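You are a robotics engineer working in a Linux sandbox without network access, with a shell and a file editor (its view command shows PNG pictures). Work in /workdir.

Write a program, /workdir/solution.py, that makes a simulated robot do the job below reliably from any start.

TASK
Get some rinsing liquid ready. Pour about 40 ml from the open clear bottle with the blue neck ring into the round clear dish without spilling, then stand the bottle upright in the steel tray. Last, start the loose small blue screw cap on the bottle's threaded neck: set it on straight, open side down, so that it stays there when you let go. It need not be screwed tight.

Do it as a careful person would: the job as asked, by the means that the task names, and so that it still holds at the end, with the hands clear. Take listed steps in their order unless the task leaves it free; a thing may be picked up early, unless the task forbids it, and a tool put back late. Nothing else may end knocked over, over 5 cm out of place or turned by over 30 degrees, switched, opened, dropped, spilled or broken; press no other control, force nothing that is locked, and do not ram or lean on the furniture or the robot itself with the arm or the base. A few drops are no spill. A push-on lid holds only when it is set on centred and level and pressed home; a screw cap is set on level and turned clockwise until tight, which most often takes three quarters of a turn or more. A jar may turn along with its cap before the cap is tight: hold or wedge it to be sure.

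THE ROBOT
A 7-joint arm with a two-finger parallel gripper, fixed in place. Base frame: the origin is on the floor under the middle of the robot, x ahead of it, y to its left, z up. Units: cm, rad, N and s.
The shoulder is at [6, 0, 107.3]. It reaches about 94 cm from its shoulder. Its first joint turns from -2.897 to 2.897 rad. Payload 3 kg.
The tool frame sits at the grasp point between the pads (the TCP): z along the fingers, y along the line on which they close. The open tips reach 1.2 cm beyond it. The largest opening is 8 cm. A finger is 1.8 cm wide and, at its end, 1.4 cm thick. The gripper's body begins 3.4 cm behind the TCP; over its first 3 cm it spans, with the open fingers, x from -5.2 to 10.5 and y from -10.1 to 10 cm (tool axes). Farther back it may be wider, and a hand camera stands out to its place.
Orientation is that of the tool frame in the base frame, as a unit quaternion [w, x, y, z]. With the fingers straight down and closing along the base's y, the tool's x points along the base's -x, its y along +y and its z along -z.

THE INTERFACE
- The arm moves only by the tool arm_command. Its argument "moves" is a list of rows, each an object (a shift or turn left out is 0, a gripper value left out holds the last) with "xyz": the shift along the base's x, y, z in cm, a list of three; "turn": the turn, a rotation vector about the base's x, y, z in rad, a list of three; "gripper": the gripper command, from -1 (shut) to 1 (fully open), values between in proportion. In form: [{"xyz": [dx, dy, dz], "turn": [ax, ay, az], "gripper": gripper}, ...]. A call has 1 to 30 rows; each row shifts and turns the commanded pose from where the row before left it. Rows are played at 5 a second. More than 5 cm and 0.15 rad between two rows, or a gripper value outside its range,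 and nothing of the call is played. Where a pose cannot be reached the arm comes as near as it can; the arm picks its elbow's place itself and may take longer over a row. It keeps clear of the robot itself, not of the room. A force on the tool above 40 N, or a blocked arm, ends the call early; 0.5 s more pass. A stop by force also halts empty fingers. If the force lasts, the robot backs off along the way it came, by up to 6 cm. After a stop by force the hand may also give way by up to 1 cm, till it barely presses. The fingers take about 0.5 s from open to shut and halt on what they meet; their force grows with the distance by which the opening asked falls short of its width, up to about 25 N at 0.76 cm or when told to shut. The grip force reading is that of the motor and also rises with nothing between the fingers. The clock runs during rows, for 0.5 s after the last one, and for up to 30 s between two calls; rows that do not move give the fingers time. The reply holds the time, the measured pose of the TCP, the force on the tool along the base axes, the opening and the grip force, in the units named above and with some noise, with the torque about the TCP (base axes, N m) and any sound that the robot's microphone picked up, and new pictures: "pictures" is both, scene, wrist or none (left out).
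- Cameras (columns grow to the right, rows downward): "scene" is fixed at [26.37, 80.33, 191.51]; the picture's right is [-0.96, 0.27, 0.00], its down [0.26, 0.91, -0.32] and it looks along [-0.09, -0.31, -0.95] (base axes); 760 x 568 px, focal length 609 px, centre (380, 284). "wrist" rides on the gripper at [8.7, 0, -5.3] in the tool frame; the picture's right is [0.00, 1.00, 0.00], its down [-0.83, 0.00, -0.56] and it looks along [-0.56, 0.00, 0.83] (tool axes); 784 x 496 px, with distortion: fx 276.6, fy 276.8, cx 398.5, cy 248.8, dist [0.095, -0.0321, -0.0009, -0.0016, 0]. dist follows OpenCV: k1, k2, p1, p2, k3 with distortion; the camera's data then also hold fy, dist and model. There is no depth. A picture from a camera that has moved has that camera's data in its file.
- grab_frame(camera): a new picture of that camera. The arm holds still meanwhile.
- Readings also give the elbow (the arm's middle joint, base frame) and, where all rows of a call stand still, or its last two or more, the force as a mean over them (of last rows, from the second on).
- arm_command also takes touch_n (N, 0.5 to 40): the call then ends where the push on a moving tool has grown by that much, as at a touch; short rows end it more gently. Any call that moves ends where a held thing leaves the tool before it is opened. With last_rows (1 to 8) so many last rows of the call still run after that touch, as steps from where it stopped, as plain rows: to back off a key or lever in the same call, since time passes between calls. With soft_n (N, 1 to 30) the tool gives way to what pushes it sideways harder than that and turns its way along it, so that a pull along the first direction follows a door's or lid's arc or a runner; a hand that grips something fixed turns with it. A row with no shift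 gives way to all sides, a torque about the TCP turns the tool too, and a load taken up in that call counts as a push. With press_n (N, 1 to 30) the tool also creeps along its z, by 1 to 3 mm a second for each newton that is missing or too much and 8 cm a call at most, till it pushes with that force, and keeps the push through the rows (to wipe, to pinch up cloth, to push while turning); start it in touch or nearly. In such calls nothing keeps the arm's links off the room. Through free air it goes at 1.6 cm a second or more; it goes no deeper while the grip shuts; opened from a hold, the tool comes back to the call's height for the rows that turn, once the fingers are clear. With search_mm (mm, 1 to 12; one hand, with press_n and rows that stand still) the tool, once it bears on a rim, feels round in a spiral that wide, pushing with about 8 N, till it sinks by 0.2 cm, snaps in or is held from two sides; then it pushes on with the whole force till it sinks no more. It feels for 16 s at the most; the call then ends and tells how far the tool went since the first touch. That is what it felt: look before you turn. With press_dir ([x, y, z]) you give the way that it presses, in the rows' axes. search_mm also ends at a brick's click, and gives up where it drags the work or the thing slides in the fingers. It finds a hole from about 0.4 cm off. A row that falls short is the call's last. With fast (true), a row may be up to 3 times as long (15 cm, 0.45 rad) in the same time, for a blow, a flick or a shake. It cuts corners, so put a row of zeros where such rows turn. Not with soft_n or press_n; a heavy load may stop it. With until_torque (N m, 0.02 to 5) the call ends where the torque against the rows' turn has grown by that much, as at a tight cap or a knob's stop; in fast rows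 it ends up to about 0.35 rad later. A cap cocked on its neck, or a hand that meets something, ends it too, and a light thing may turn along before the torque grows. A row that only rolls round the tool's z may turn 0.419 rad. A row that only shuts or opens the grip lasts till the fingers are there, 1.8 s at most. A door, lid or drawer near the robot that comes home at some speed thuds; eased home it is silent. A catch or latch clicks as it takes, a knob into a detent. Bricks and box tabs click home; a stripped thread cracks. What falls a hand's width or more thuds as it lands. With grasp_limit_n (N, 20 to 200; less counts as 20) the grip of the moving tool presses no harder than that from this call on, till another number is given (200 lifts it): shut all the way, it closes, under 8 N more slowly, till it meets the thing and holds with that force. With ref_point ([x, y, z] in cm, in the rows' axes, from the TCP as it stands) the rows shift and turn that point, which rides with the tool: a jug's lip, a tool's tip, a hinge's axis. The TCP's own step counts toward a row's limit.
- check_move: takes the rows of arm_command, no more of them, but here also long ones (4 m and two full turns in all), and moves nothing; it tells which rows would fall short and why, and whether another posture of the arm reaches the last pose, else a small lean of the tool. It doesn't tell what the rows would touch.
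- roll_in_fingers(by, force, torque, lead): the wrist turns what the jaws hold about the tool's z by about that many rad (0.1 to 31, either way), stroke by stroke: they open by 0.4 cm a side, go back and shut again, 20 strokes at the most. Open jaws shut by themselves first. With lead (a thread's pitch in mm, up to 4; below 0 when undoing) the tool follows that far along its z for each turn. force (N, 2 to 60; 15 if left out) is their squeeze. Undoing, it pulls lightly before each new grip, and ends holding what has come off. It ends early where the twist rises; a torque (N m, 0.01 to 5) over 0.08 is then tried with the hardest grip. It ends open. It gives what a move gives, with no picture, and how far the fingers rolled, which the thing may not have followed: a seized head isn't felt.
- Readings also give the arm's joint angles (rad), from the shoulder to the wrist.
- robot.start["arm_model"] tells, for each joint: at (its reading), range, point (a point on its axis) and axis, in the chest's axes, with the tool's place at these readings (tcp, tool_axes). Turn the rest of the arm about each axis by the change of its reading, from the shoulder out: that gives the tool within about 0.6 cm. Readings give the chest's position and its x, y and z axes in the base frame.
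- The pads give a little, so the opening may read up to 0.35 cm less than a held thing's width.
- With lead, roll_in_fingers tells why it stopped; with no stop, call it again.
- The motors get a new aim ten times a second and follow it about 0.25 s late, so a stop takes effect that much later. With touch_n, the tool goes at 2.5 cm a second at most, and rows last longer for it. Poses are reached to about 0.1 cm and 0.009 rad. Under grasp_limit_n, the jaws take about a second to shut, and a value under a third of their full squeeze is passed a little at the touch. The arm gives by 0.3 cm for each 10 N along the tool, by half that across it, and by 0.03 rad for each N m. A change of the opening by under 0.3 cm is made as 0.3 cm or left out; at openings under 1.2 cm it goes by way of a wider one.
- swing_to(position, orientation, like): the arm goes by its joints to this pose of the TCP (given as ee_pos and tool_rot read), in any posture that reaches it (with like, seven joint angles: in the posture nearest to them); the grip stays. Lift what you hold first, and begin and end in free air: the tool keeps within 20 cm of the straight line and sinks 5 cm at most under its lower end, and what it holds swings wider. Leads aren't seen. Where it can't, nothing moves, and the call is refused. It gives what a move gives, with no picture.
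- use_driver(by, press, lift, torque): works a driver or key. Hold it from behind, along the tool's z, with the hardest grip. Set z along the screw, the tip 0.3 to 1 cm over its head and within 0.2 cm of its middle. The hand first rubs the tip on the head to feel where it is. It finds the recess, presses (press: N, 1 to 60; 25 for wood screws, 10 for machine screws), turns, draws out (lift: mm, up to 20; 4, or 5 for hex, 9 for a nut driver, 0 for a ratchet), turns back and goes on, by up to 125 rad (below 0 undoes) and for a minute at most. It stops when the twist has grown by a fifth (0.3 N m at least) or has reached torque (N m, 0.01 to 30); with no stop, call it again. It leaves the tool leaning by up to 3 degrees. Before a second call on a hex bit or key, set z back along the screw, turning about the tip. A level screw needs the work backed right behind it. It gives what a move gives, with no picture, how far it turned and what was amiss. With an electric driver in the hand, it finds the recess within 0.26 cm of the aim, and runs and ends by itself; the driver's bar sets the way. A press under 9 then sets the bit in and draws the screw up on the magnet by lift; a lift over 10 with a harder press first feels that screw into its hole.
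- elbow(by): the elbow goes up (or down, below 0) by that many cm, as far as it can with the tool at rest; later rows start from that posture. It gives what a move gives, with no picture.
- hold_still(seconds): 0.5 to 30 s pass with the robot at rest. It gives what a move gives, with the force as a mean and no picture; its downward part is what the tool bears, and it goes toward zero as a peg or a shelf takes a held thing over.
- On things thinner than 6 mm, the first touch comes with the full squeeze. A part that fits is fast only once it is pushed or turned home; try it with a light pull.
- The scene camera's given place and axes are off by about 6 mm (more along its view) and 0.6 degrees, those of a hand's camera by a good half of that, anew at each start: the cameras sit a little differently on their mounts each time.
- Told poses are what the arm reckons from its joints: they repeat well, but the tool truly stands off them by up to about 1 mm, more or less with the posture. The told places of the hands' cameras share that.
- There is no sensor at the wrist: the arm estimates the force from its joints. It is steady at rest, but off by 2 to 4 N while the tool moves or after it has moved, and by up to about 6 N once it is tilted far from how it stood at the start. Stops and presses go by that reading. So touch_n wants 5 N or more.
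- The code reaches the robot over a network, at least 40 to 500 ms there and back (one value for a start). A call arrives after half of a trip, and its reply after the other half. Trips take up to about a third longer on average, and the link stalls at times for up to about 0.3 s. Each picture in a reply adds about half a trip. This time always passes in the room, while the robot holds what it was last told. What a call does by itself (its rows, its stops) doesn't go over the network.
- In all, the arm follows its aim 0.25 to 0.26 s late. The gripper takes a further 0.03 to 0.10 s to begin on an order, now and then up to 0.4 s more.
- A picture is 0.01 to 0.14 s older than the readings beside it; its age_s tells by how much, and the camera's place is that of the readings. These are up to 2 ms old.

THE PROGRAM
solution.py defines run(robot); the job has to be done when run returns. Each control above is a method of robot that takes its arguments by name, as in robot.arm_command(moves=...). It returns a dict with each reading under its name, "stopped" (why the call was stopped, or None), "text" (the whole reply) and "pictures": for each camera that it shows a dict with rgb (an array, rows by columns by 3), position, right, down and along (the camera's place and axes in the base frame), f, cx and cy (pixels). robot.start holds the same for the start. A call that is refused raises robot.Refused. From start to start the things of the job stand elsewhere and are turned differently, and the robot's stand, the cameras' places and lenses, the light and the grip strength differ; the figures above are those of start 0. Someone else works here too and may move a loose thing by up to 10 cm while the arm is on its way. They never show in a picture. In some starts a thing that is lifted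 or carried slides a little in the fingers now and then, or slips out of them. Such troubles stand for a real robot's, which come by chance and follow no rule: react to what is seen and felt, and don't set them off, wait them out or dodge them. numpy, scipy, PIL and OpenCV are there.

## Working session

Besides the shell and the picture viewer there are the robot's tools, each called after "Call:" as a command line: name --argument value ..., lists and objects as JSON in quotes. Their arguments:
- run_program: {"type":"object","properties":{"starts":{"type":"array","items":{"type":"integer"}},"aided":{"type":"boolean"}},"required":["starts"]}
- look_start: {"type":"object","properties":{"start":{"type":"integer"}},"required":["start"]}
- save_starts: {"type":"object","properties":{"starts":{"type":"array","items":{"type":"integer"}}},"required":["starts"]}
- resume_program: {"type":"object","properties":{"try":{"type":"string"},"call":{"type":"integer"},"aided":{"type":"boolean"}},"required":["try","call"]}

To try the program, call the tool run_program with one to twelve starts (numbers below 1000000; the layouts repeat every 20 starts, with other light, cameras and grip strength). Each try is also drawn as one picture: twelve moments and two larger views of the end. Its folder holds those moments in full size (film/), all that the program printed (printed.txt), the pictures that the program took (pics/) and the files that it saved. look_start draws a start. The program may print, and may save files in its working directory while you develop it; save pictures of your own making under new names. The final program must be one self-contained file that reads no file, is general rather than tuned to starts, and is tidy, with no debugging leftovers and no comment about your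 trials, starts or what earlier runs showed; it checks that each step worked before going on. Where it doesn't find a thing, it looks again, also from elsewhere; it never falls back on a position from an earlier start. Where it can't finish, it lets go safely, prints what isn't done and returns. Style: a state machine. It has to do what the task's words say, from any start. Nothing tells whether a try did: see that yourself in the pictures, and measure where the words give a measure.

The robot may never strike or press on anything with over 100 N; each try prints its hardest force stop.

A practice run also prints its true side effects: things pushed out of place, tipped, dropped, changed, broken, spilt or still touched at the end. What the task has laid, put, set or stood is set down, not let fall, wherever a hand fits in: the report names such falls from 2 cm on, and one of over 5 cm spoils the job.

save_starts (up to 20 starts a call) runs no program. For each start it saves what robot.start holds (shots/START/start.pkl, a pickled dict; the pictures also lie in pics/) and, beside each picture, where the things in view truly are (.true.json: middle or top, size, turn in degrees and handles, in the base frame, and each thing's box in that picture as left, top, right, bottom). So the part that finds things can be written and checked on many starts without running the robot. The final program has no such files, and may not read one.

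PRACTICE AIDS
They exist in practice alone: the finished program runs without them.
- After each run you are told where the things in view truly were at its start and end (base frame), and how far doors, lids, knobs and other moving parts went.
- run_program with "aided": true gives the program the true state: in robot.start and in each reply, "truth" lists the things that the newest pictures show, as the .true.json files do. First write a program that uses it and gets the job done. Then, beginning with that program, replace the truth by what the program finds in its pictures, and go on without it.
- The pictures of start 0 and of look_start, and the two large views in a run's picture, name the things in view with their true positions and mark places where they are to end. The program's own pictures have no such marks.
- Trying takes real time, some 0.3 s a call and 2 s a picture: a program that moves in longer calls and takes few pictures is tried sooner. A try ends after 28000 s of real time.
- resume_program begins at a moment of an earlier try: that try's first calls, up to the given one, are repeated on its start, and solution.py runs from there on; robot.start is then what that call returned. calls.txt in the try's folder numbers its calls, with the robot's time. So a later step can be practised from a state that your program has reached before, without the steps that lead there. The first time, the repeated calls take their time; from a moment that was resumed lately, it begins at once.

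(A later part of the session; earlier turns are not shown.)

```bash
cd /workdir/dev; cat build.sh; cat p1_head.py p2_vision.py
```

```text
#!/bin/bash
cd /workdir/dev
cat p1_head.py p2_vision.py p3_measure.py p4_arm.py > vis.py
if [ "$1" = final ]; then cat vis.py p5_job.py | grep -v '#DEV$' > ../solution.py
else cat vis.py p5_job.py devtail.py $1 > ../solution.py; fi
python3 -c "import sys; sys.path.insert(0,'..'); import solution"; rm -rf ../__pycache__
"""Pour 40 ml from the bottle into the dish, stand the bottle in the tray, start its cap.

Units are cm, rad, N and s; places are in the robot's base frame unless said otherwise.
"""
from collections import namedtuple

import cv2
import numpy as np
from scipy import ndimage
from scipy.optimize import least_squares
from scipy.spatial.transform import Rotation

UP = np.array([0.0, 0.0, 1.0])
BENCH_Z = 86.0

# Shapes of the things; heights count from each thing's foot.
BOTTLE_RADIUS, BOTTLE_HEIGHT = 2.75, 14.8
RING_HEIGHT, RING_RADIUS, RING_ROUNDING = 13.1, 1.395, 0.095
LIQUID_RADIUS = 2.6
CAP_RADIUS, CAP_HEIGHT = 1.5, 1.6
DISH_RADIUS, DISH_FOOT_RADIUS, DISH_HEIGHT = 4.95, 4.5, 4.0
TRAY_HALF, TRAY_HEIGHT, TRAY_FLOOR = np.array([6.5, 4.5]), 2.2, 0.3


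def unit(v):
    return v / np.linalg.norm(v, axis=-1, keepdims=True)


def turn(vector):
    return Rotation.from_rotvec(vector).as_matrix()


def turn_between(start, end):
    return Rotation.from_matrix(end @ start.T).as_rotvec()


def heading(angle):
    angle = np.asarray(angle, float)
    return np.stack([np.cos(angle), np.sin(angle), np.zeros_like(angle)], -1)


def bearing(v):
    return float(np.arctan2(v[1], v[0]))


def flat_distance(a, b):
    return float(np.hypot(a[0] - b[0], a[1] - b[1]))


def ramp(x, zero, one):
    return np.clip((x - zero) / (one - zero), 0.0, 1.0)


# ---------------------------------------------------------------- pictures

class View:
    """One picture with its camera model and its colours relative to the bench mat."""

    def __init__(self, picture, mount=None):
        self.told_position = np.array(picture["position"], float)
        u, _, vt = np.linalg.svd(np.c_[picture["right"], picture["down"], picture["along"]])
        self.told_axes = u @ vt
        self.focal = np.array([picture["f"], picture.get("fy", picture["f"])], float)
        self.centre = np.array([picture["cx"], picture["cy"]], float)
        self.dist = np.array(picture.get("dist", np.zeros(5)), float)
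        self.remount(np.zeros(6) if mount is None else mount)

        rgb = cv2.GaussianBlur(np.asarray(picture["rgb"], np.float32), (0, 0), 0.7)
        log = np.log(rgb + 15)
        blue = (log[..., 2] - log[..., 0] > 0.45) & (log[..., 1] - log[..., 0] > 0.2)
        mat = np.median(rgb[blue] if blue.any() else rgb.reshape(-1, 3), axis=0)
        log = log - np.log(mat + 15)
        self.light = log.mean(axis=2)
        self.grey = log[..., 0] - log[..., 2]
        self.violet = 0.33 * self.grey - (log[..., 1] - log[..., 2])
        # Linear in the colours and blind to both mat and grey, so blur does not shift its edges.
        self.dye = rgb @ unit(np.cross(np.ones(3), mat) + 1e-6).astype(np.float32) / mat[2]

    def remount(self, mount):
        """Corrects the told camera place by a shift and a turn along its own axes."""
        self.position = self.told_position + self.told_axes @ mount[:3]
        self.axes = self.told_axes @ turn(mount[3:])
        return self

    def project(self, points):
        q = (np.asarray(points) - self.position) @ self.axes
        depth = np.maximum(q[..., 2], 1e-3)
        x, y = q[..., 0] / depth, q[..., 1] / depth
        k1, k2, p1, p2, k3 = self.dist
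        r2 = np.minimum(x * x + y * y, 3.0)
        k = 1 + r2 * (k1 + r2 * (k2 + r2 * k3))
        bounded_x, bounded_y = np.clip(x, -2, 2), np.clip(y, -2, 2)
        xy = bounded_x * bounded_y
        u = x * k + 2 * p1 * xy + p2 * (r2 + 2 * bounded_x ** 2)
        v = y * k + 2 * p2 * xy + p1 * (r2 + 2 * bounded_y ** 2)
        return np.stack([u, v], -1) * self.focal + self.centre

    def shows(self, pixels, border=2):
        rows, columns = self.grey.shape
        return ((pixels >= border) & (pixels <= np.array([columns, rows]) - 1 - border)).all(-1)

    def pixels_per_cm(self, point):
        return self.focal[0] / max((point - self.position) @ self.axes[:, 2], 1.0)


def sample(image, pixels):
    return ndimage.map_coordinates(image, [pixels[..., 1], pixels[..., 0]], order=1, mode="nearest")


class Ground:
    """A square of the bench, onto whose level planes a picture is laid out."""

    STEP = 0.3

    def __init__(self, view, centre, reach):
        self.view = view
        steps = np.arange(-reach, reach + self.STEP, self.STEP)
        self.x, self.y = np.meshgrid(centre[0] + steps, centre[1] + steps)
        self.z = centre[2]
        self.within = np.hypot(self.x - centre[0], self.y - centre[1]) <= reach

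    def lay(self, height, *images):
        points = np.stack([self.x, self.y, np.full_like(self.x, self.z + height)], -1)
        pixels = np.clip(self.view.project(points), -9, 9999).astype(np.float32)
        return [cv2.remap(image.astype(np.float32), pixels, None, cv2.INTER_LINEAR) for image in images]

    def mean(self, layer, reach, region):
        steps = np.arange(-int(reach / self.STEP) - 1, int(reach / self.STEP) + 2) * self.STEP
        kernel = region(*np.meshgrid(steps, steps)).astype(np.float32)
        return cv2.filter2D(layer, -1, kernel / kernel.sum(), borderType=cv2.BORDER_CONSTANT)

    def ring_mean(self, layer, inner, outer):
        return self.mean(layer, outer, lambda x, y: (np.hypot(x, y) >= inner) & (np.hypot(x, y) <= outer))

    def peaks(self, score, least, count=4):
        score = np.where(self.within, score, 0.0)
        for _ in range(count):
            at = np.unravel_index(score.argmax(), score.shape)
            if score[at] < least:
                return
            yield np.array([self.x[at], self.y[at], self.z]), float(score[at]), at
            score[np.hypot(self.x - self.x[at], self.y - self.y[at]) < 4] = 0


def mat_likeness(view):
    return ramp(np.abs(view.grey), 0.3, 0.18) * ramp(np.abs(view.violet), 0.09, 0.05)


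def circle(radius, height, count=72):
    return radius * heading(np.linspace(0, 2 * np.pi, count, endpoint=False)) + height * UP


def rounded_box(half, rounding, height):
    around = heading((np.arange(32) + 0.5) * np.pi / 16)
    return np.sign(around) * np.r_[half - rounding, 0] + rounding * around + height * UP


RING = np.vstack([circle(RING_RADIUS + RING_ROUNDING * np.cos(a), RING_HEIGHT + RING_ROUNDING * np.sin(a))
                  for a in np.linspace(-np.pi / 2, np.pi / 2, 9)])
CAP = np.vstack([circle(CAP_RADIUS, 0), circle(CAP_RADIUS, CAP_HEIGHT)])
DISH = np.vstack([circle(DISH_FOOT_RADIUS, 0), circle(DISH_RADIUS, DISH_HEIGHT)])
TRAY = np.vstack([rounded_box(TRAY_HALF - 0.5, 1.0, 0), rounded_box(TRAY_HALF, 1.3, TRAY_HEIGHT)])

Edges = namedtuple("Edges", "points pixels normals share")
Sighting = namedtuple("Sighting", "foot yaw score")


def trace(view, image, shape, foot, axes, width, least, count=72):
    """Looks for a convex shape's outline, where image falls off outward, within width pixels."""
    corners = view.project(foot + shape @ axes.T)
    hull = cv2.convexHull(corners.astype(np.float32), returnPoints=False)[:, 0]
    hull = np.r_[hull, hull[0]]
    run = np.r_[0, np.cumsum(np.linalg.norm(np.diff(corners[hull], axis=0), axis=1))]
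    along = np.linspace(0, run[-1], count, endpoint=False)
    points = np.stack([np.interp(along, run, shape[hull, k]) for k in range(3)], -1)
    pixels = view.project(foot + points @ axes.T)
    tangents = np.roll(pixels, -1, 0) - np.roll(pixels, 1, 0) + 1e-9
    normals = unit(np.c_[tangents[:, 1], -tangents[:, 0]])
    normals *= np.sign(((pixels - pixels.mean(0)) * normals).sum())
    offsets = np.arange(-width - 2, width + 2.01, 0.125)
    profile = sample(image, pixels[:, None] + offsets[:, None] * normals[:, None])
    fall = -8 * ndimage.gaussian_filter1d(profile, 5, axis=1, order=1)[:, 16:-16]
    offsets = offsets[16:-16]
    best = (fall * (1 - 0.4 * (offsets / width) ** 2)).argmax(1)
    rows = np.arange(count)
    for _ in range(8):
        ahead, behind = np.minimum(best + 1, len(offsets) - 1), np.maximum(best - 1, 0)
        best = np.where(fall[rows, ahead] > fall[rows, best], ahead,
                        np.where(fall[rows, behind] > fall[rows, best], behind, best))
    found = pixels + offsets[best, None] * normals
    good = (fall[rows, best] > least) & (best > 0) & (best < len(offsets) - 1) & view.shows(found)
    return Edges(points[good], found[good], normals[good], good.mean())


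def misfit(view, edges, foot, axes):
    return ((view.project(foot + edges.points @ axes.T) - edges.pixels) * edges.normals).sum(1)


def fit_outline(view, image, shape, foot, least, yaw=None, search=0.8):
    """Shifts an upright shape on the bench (and turns it, if it has a yaw) onto its outline."""
    def pose(x):
        return np.r_[x[:2], foot[2]], turn(UP * (0.0 if yaw is None else yaw + x[2] / 6))

    x = np.r_[foot[:2], 0.0]
    scale = view.pixels_per_cm(foot + shape.mean(0))
    for width in (search, search / 2, search / 4):
        edges = trace(view, image, shape, *pose(x), max(2.5, width * scale), least)
        if edges.share < 0.25:
            return Sighting(foot, yaw, 0.0)
        x = least_squares(lambda x: np.r_[misfit(view, edges, *pose(x)), 0.01 * x[2]], x,
                          loss="soft_l1", f_scale=0.5).x
    close = np.abs(misfit(view, edges, *pose(x))) < max(1.2, 0.15 * scale)
    return Sighting(pose(x)[0], None if yaw is None else yaw + x[2] / 6, edges.share * close.mean())


def bottle_sightings(ground):
    view = ground.view
    violet, = ground.lay(RING_HEIGHT, np.clip(view.violet, -0.02, 0.12))
    beside = np.maximum(ground.ring_mean(violet, 0, 0.7), ground.ring_mean(violet, 1.9, 2.4))
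    score = ramp(ground.ring_mean(violet, 1.1, 1.5) - beside, 0.0, 0.07)
    for height in (2.0, 5.0, 8.0):
        clear, = ground.lay(height, ramp(view.grey, 0.15, 0.3))
        score *= ground.ring_mean(clear, 0, 2.2)
    for foot, value, _ in ground.peaks(score, 0.15):
        fit = fit_outline(view, view.dye, RING, foot, 0.008, search=0.5)
        yield fit._replace(score=np.sqrt(value) * fit.score)


def cap_sightings(ground):
    view = ground.view
    violet, mat = ground.lay(CAP_HEIGHT / 2, ramp(view.violet, 0.06, 0.12), mat_likeness(view))
    score = (ground.ring_mean(violet, 0, 1.2) * (1 - ground.ring_mean(violet, 2.4, 3.2)) ** 3
             * ramp(ground.ring_mean(mat, 2.2, 3.2), -0.2, 0.5))
    for foot, value, _ in ground.peaks(score, 0.4):
        fit = fit_outline(view, view.dye, CAP, foot, 0.008)
        yield fit._replace(score=value * fit.score)


def dish_sightings(ground):
    view = ground.view
    glassy = ramp(view.grey, 0.15, 0.28) * ramp(view.grey, 0.95, 0.75) * ramp(np.abs(view.violet), 0.1, 0.06)
    glassy, mat = ground.lay(DISH_HEIGHT / 2, glassy, mat_likeness(view))
    score = (ground.ring_mean(glassy, 0, 4.2) * (1 - ground.ring_mean(glassy, 5.4, 7.0))
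             * ramp(ground.ring_mean(mat, 5.6, 7.0), 0.0, 0.5))
    for foot, value, _ in ground.peaks(score, 0.35):
        fit = fit_outline(view, np.minimum(view.grey, 0.6), DISH, foot, 0.025, search=1.5)
        yield fit._replace(score=np.sqrt(value) * fit.score)


def tray_sightings(ground):
    view = ground.view
    steel = (ramp(view.grey, 0.55, 0.7) * ramp(view.grey, 1.5, 1.3)
             * ramp(np.abs(view.violet + 0.06), 0.14, 0.09))
    bright, steel, mat = ground.lay(TRAY_HEIGHT / 2, ramp(view.light, -0.6, -0.2), steel, mat_likeness(view))
    yaws = np.arange(12) * np.pi / 12
    scores = []
    for yaw in yaws:
        def beyond(x, y):
            return np.maximum(np.abs(x * np.cos(yaw) + y * np.sin(yaw)) - TRAY_HALF[0],
                              np.abs(y * np.cos(yaw) - x * np.sin(yaw)) - TRAY_HALF[1])
        scores.append(ground.mean(steel, 8, lambda x, y: beyond(x, y) < -0.3) ** 2
                      * ground.mean(mat, 10, lambda x, y: np.abs(beyond(x, y) - 1.1) < 0.6))
    score = np.max(scores, 0) * ramp(ground.ring_mean(bright, 0, 3.5), 0.1, 0.6)
    for foot, value, at in ground.peaks(score, 0.25):
        yaw = yaws[np.argmax([s[at] for s in scores])]
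        fit = fit_outline(view, np.minimum(view.grey, 1.0), TRAY, foot, 0.06, yaw, search=1.5)
        yield fit._replace(score=np.sqrt(value) * fit.score)


FINDERS = {"bottle": bottle_sightings, "cap": cap_sightings, "dish": dish_sightings, "tray": tray_sightings}


def find(name, view, centre, reach):
    """The best sighting of a thing within reach of centre, or None."""
    best = max(FINDERS[name](Ground(view, centre, reach + 8)), key=lambda s: s.score, default=None)
    return best if best is not None and best.score > 0.4 else None
```

```bash
cd /workdir/dev; cat p3_measure.py p4_arm.py
```

```text
# ---------------------------------------------------------------- close measurements

def fit_body(view, shape, foot, axes, search=0.4):
    """Places a blue shape of known attitude in space by its outline; None if it is not there."""
    start = np.array(foot, float)
    scale = view.pixels_per_cm(foot + axes @ shape.mean(0))
    for width in (search, search / 2, search / 4, 0.0):
        edges = trace(view, view.dye, shape, foot, axes, max(2.0, width * scale), 0.008, count=120)
        if shape is RING:  # its far side is dulled by the neck in front of it
            toward = unit(((view.position - foot) @ axes)[:2])
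            near = edges.points[:, :2] @ toward > -0.5 * RING_RADIUS
            edges = Edges(*(part[near] for part in edges[:3]), near.sum() / 80)
        if edges.share < 0.4:
            return None
        foot = least_squares(lambda x: np.r_[misfit(view, edges, x, axes), 0.05 * (x - start)], foot,
                             loss="cauchy", f_scale=0.4 if width < search else 1.5).x
    close = np.abs(misfit(view, edges, foot, axes)) < 0.9
    return foot if edges.share * close.mean() > 0.5 else None


class Mount:
    """Learns how the wrist camera sits by watching the neck ring from several poses."""

    PRIOR = np.array([0.3, 0.3, 0.45, 0.007, 0.007, 0.007])
    POSE_ERROR, EDGE_ERROR = 0.035, 0.25

    def __init__(self):
        self.correction = np.zeros(6)
        self.sights = []
        self.places = 0

    def new_place(self):
        self.places += 1

    def add(self, view, ring):
        """Takes in one measured ring centre; returns the best place for the ring so far."""
        self.sights.append((self.places, view.told_position, view.told_axes,
                            (ring - view.position) @ view.axes, view.focal[0]))
        places = sorted({sight[0] for sight in self.sights})
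        size = 6 + 3 * len(places)
        rows, values = [np.eye(6, size) / self.PRIOR[:, None]], [np.zeros(6)]
        for place, position, axes, seen, focal in self.sights:
            distance, ray = np.linalg.norm(seen), unit(seen)
            across = self.EDGE_ERROR * distance / focal
            along = across * distance / RING_RADIUS
            weight = (np.outer(ray, ray) / np.hypot(along, self.POSE_ERROR)
                      + (np.eye(3) - np.outer(ray, ray)) / np.hypot(across, self.POSE_ERROR))
            row = np.zeros((3, size))
            row[:, :3], row[:, 3:6] = np.eye(3), np.cross(np.eye(3), seen).T
            column = 6 + 3 * places.index(place)
            row[:, column:column + 3] = -axes.T
            rows.append(weight @ row)
            values.append(weight @ (-seen - position @ axes))
        solution = np.linalg.lstsq(np.vstack(rows), np.concatenate(values), rcond=None)[0]
        self.correction = solution[:6]
        return solution[-3:]


def liquid_level(view, foot, axis, low=2.0, high=9.6):
    """The height of the liquid on the bottle's axis, by its dark far edge, and how clear that is."""
    heights = np.arange(low, high, 0.02)
    away = bearing(foot + axis * RING_HEIGHT / 2 - view.position)
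    angles = np.radians(np.linspace(-80, 80, 65))
    pixels = view.project(foot + heights[:, None, None] * axis + LIQUID_RADIUS * heading(away + angles))
    tangents = np.gradient(pixels, axis=1)
    outward = unit(np.stack([-tangents[..., 1], tangents[..., 0]], -1))
    rise = sample(view.light, pixels + 1.2 * outward) - sample(view.light, pixels - 1.2 * outward)
    evidence = np.tanh(rise / 0.04)
    rows, columns = np.indices(evidence.shape)
    slants = np.linspace(-1, 1, 21) * 0.5 / 0.02
    scores = np.array([ndimage.map_coordinates(evidence, [rows + slant * np.sin(angles), columns], order=1).mean(1)
                       for slant in slants]).max(0)
    return float(heights[scores.argmax()]), float(scores.max())


# ---------------------------------------------------------------- the arm

Pose = namedtuple("Pose", "position axes")


class Trouble(Exception):
    """A step did not work out as planned."""


def facing(azimuth, pitch=0.0):
    """Tool axes with the fingers toward azimuth, pitched down, the camera on top or in front."""
    ahead = heading(azimuth)
    x = np.sin(pitch) * ahead + np.cos(pitch) * UP
    z = np.cos(pitch) * ahead - np.sin(pitch) * UP
    return np.c_[x, np.cross(z, x), z]


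def between(start, end, share):
    return Pose(start.position + share * (end.position - start.position),
                turn(share * turn_between(start.axes, end.axes)) @ start.axes)


def shifted(pose, shift):
    return Pose(pose.position + shift, pose.axes)


def filled_box(*spans):
    grids = np.meshgrid(*(np.linspace(low, high, int((high - low) / 1.3) + 2) for low, high in spans))
    return np.stack(grids, -1).reshape(-1, 3)


def hand_points(opening):
    """Points that fill the hand, its camera and the wrist, in tool axes."""
    half = opening / 2
    parts = [filled_box((-3.1, 3.1), (-10.2, 10.2), (-13.5, -6.0)),
             filled_box((-2.3, 2.3), (-10.2, 10.2), (-6.0, -3.4)),
             filled_box((-5.2, -3.0), (-2.0, 2.0), (-10.5, -5.0)),
             filled_box((3.0, 10.8), (-1.6, 1.6), (-11.0, -3.4)),
             filled_box((-3.5, 3.5), (-9.0, -3.0), (-16.5, -10.5))]
    parts += [circle(4.6, z, 16) for z in np.arange(-30.0, -9.0, 2.0)]
    for side in (np.array([1, 1, 1]), np.array([1, -1, 1])):
        parts += [side * filled_box((-0.9, 0.9), (half, half + 1.5), (-1.0, 1.2)),
                  side * filled_box((-0.9, 0.9), (half + 0.8, half + 2.8), (-3.4, -1.8))]
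    return np.vstack(parts)


def clearance(points, name, thing):
    """The least distance from points to a thing that stands on the bench."""
    offset = points - thing.foot
    if name == "tray":
        beyond = np.abs((offset @ turn(UP * thing.yaw))[:, :2]) - TRAY_HALF
        aside, height = np.linalg.norm(np.maximum(beyond, 0), axis=1) + np.minimum(beyond.max(1), 0), TRAY_HEIGHT
    else:
        radius, height = {"bottle": (BOTTLE_RADIUS, BOTTLE_HEIGHT), "cap": (CAP_RADIUS, CAP_HEIGHT),
                          "dish": (DISH_RADIUS, DISH_HEIGHT)}[name]
        aside = np.hypot(offset[:, 0], offset[:, 1]) - radius
    above = offset[:, 2] - height
    return float((np.hypot(np.maximum(aside, 0), np.maximum(above, 0))
                  + np.minimum(np.maximum(aside, above), 0)).min())


class Kinematics:
    """The arm's model, to judge poses before going to them."""

    def __init__(self, start):
        model, chest = start["arm_model"], np.array(start["chest position"])
        self.rest, self.range = np.array(model["at"]), np.array(model["range"])
        self.points, self.tcp = chest + model["point"], chest + model["tcp"]
        self.tool = np.array(model["tool_axes"]).T
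        self.joint_axes = unit(np.array(model["axis"]))
        self.shoulder = self.points[0]

    def forward(self, joints):
        steps = turn(self.joint_axes * (joints - self.rest)[:, None])
        rotation, shift, points, axes = np.eye(3), np.zeros(3), [], []
        for point, axis, step in zip(self.points, self.joint_axes, steps):
            points.append(rotation @ point + shift)
            axes.append(rotation @ axis)
            shift = shift + rotation @ (point - step @ point)
            rotation = rotation @ step
        return Pose(rotation @ self.tcp + shift, rotation @ self.tool), np.array(points), np.array(axes)

    def solve(self, pose, joints):
        """Joint angles near the given ones that reach pose, or None."""
        for _ in range(30):
            now, points, axes = self.forward(joints)
            error = np.r_[(pose.position - now.position) / 30, turn_between(now.axes, pose.axes)]
            if np.linalg.norm(error) < 2e-3:
                return joints
            jacobian = np.vstack([np.cross(axes, now.position - points).T / 30, axes.T])
            step = jacobian.T @ np.linalg.solve(jacobian @ jacobian.T + 1e-3 * np.eye(6), error)
            joints = np.clip(joints + step * min(1.0, 0.3 / np.abs(step).max()), *self.range.T)
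        return None

    def margin(self, joints):
        """How far a posture is from joint limits, a stretched elbow and a low wrist, in rad."""
        wrist = self.forward(joints)[1][4]
        return min((joints - self.range[:, 0]).min(), (self.range[:, 1] - joints).min(),
                   joints[3] - 0.5, (wrist[2] - BENCH_Z - 8.0) / 8.0)

    def follow(self, poses, joints):
        """The least margin on the way through poses, and the last posture."""
        least = np.inf
        for pose in poses:
            joints = self.solve(pose, joints)
            if joints is None:
                return -np.inf, None
            least = min(least, self.margin(joints))
        return least, joints

    def posture_for(self, pose):
        """An elbow-up posture with the plain wrist that reaches pose, or None."""
        outward = bearing(pose.position - self.shoulder)
        azimuth = bearing(np.cross(UP, pose.axes[:, 1]))
        pitch = np.arctan2(-pose.axes[2, 2], pose.axes[2, 0])
        aside = (azimuth - outward + np.pi) % (2 * np.pi) - np.pi
        level = max(0.0, 1 - pitch / (np.pi / 2))
        side = 1.0 if aside > 0.8 * (1 - level) else -1.0
        roll = level * side * 0.6 + (1 - level) * (side * np.pi - aside)
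        return self.solve(pose, np.array([outward - 0.25 * side * level, 0.45, 0.0, 1.9,
                                          1.55 * side * level, 1.0, roll]))


class Arm:
    """Smooth moves on top of the robot's rows, and its newest readings."""

    def __init__(self, robot):
        self.robot = robot
        self.reply = robot.start
        self.aim = self.pose

    @property
    def pose(self):
        w, x, y, z = self.reply["tool_rot"]
        return Pose(np.array(self.reply["ee_pos"], float), Rotation.from_quat([x, y, z, w]).as_matrix())

    @property
    def joints(self):
        return np.array(self.reply["joint angles"], float)

    @property
    def opening(self):
        return self.reply["gripper_width"]

    def _take(self, reply):
        """Keeps a reply; tells whether the tool is where it was sent."""
        self.reply = reply
        arrived = (not reply["stopped"] and np.linalg.norm(self.pose.position - self.aim.position) < 0.7
                   and np.linalg.norm(turn_between(self.pose.axes, self.aim.axes)) < 0.04)
        if not arrived:
            self.aim = self.pose
        return arrived

    @staticmethod
    def rows(start, poses):
        return [{"xyz": (b.position - a.position).tolist(), "turn": turn_between(a.axes, b.axes).tolist()}
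                for a, b in zip([start] + poses, poses)]

    def play(self, poses, gripper=None, **options):
        """Goes through poses, one a row; False if the tool stopped short."""
        for first in range(0, len(poses), 30):
            part = poses[first:first + 30]
            rows = self.rows(self.aim, part)
            if gripper is not None:
                rows[0]["gripper"] = gripper
            self.aim = part[-1]
            if not self._take(self.robot.arm_command(moves=rows, pictures="none", **options)):
                return False
        return True

    def eased(self, waypoints, speed, spin):
        """Rows along waypoints that start and end gently; speed in cm/s and spin in rad/s at most."""
        poses = [self.aim] + list(waypoints)
        times = np.r_[0, np.cumsum([max(np.linalg.norm(b.position - a.position) / speed,
                                        np.linalg.norm(turn_between(a.axes, b.axes)) / spin, 1e-6)
                                    for a, b in zip(poses, poses[1:])])]
        rows = 5 * times[-1]
        calls = int(np.ceil(rows / 26))
        count = int(np.ceil(rows / calls)) + (3 if rows > 1 else 0) if calls == 1 else 30
        pace = np.minimum(np.minimum(np.arange(1, count + 1), np.arange(count, 0, -1)), 4)
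        progress = np.cumsum(np.tile(pace, calls)) / (pace.sum() * calls) * times[-1]
        legs = np.clip(np.searchsorted(times, progress) - 1, 0, len(poses) - 2)
        return [between(poses[k], poses[k + 1], (t - times[k]) / (times[k + 1] - times[k]))
                for k, t in zip(legs, progress)]

    def go(self, *waypoints, speed=18.0, spin=0.65, **options):
        if not self.play(self.eased(waypoints, speed, spin), **options):
            raise Trouble("the arm stopped short: %s" % (self.reply["stopped"] or "out of reach"))

    def swing(self, pose, joints):
        x, y, z, w = Rotation.from_matrix(pose.axes).as_quat()
        reply = self.robot.swing_to(position=pose.position.tolist(), orientation=[w, x, y, z],
                                    like=joints.tolist())
        self.aim = pose
        if not self._take(reply):
            raise Trouble("the swing stopped short")

    def grip(self, opening, **options):
        rows = [{"gripper": float(np.clip(opening / 4 - 1, -1, 1))}, {}, {}]
        self._take(self.robot.arm_command(moves=rows, pictures="none", **options))

    def wait(self, seconds):
        self._take(self.robot.hold_still(seconds=seconds))

    def picture(self, camera):
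        reply = self.robot.grab_frame(camera=camera)
        self.reply = {**self.reply, **reply}
        return reply["pictures"][camera]
```

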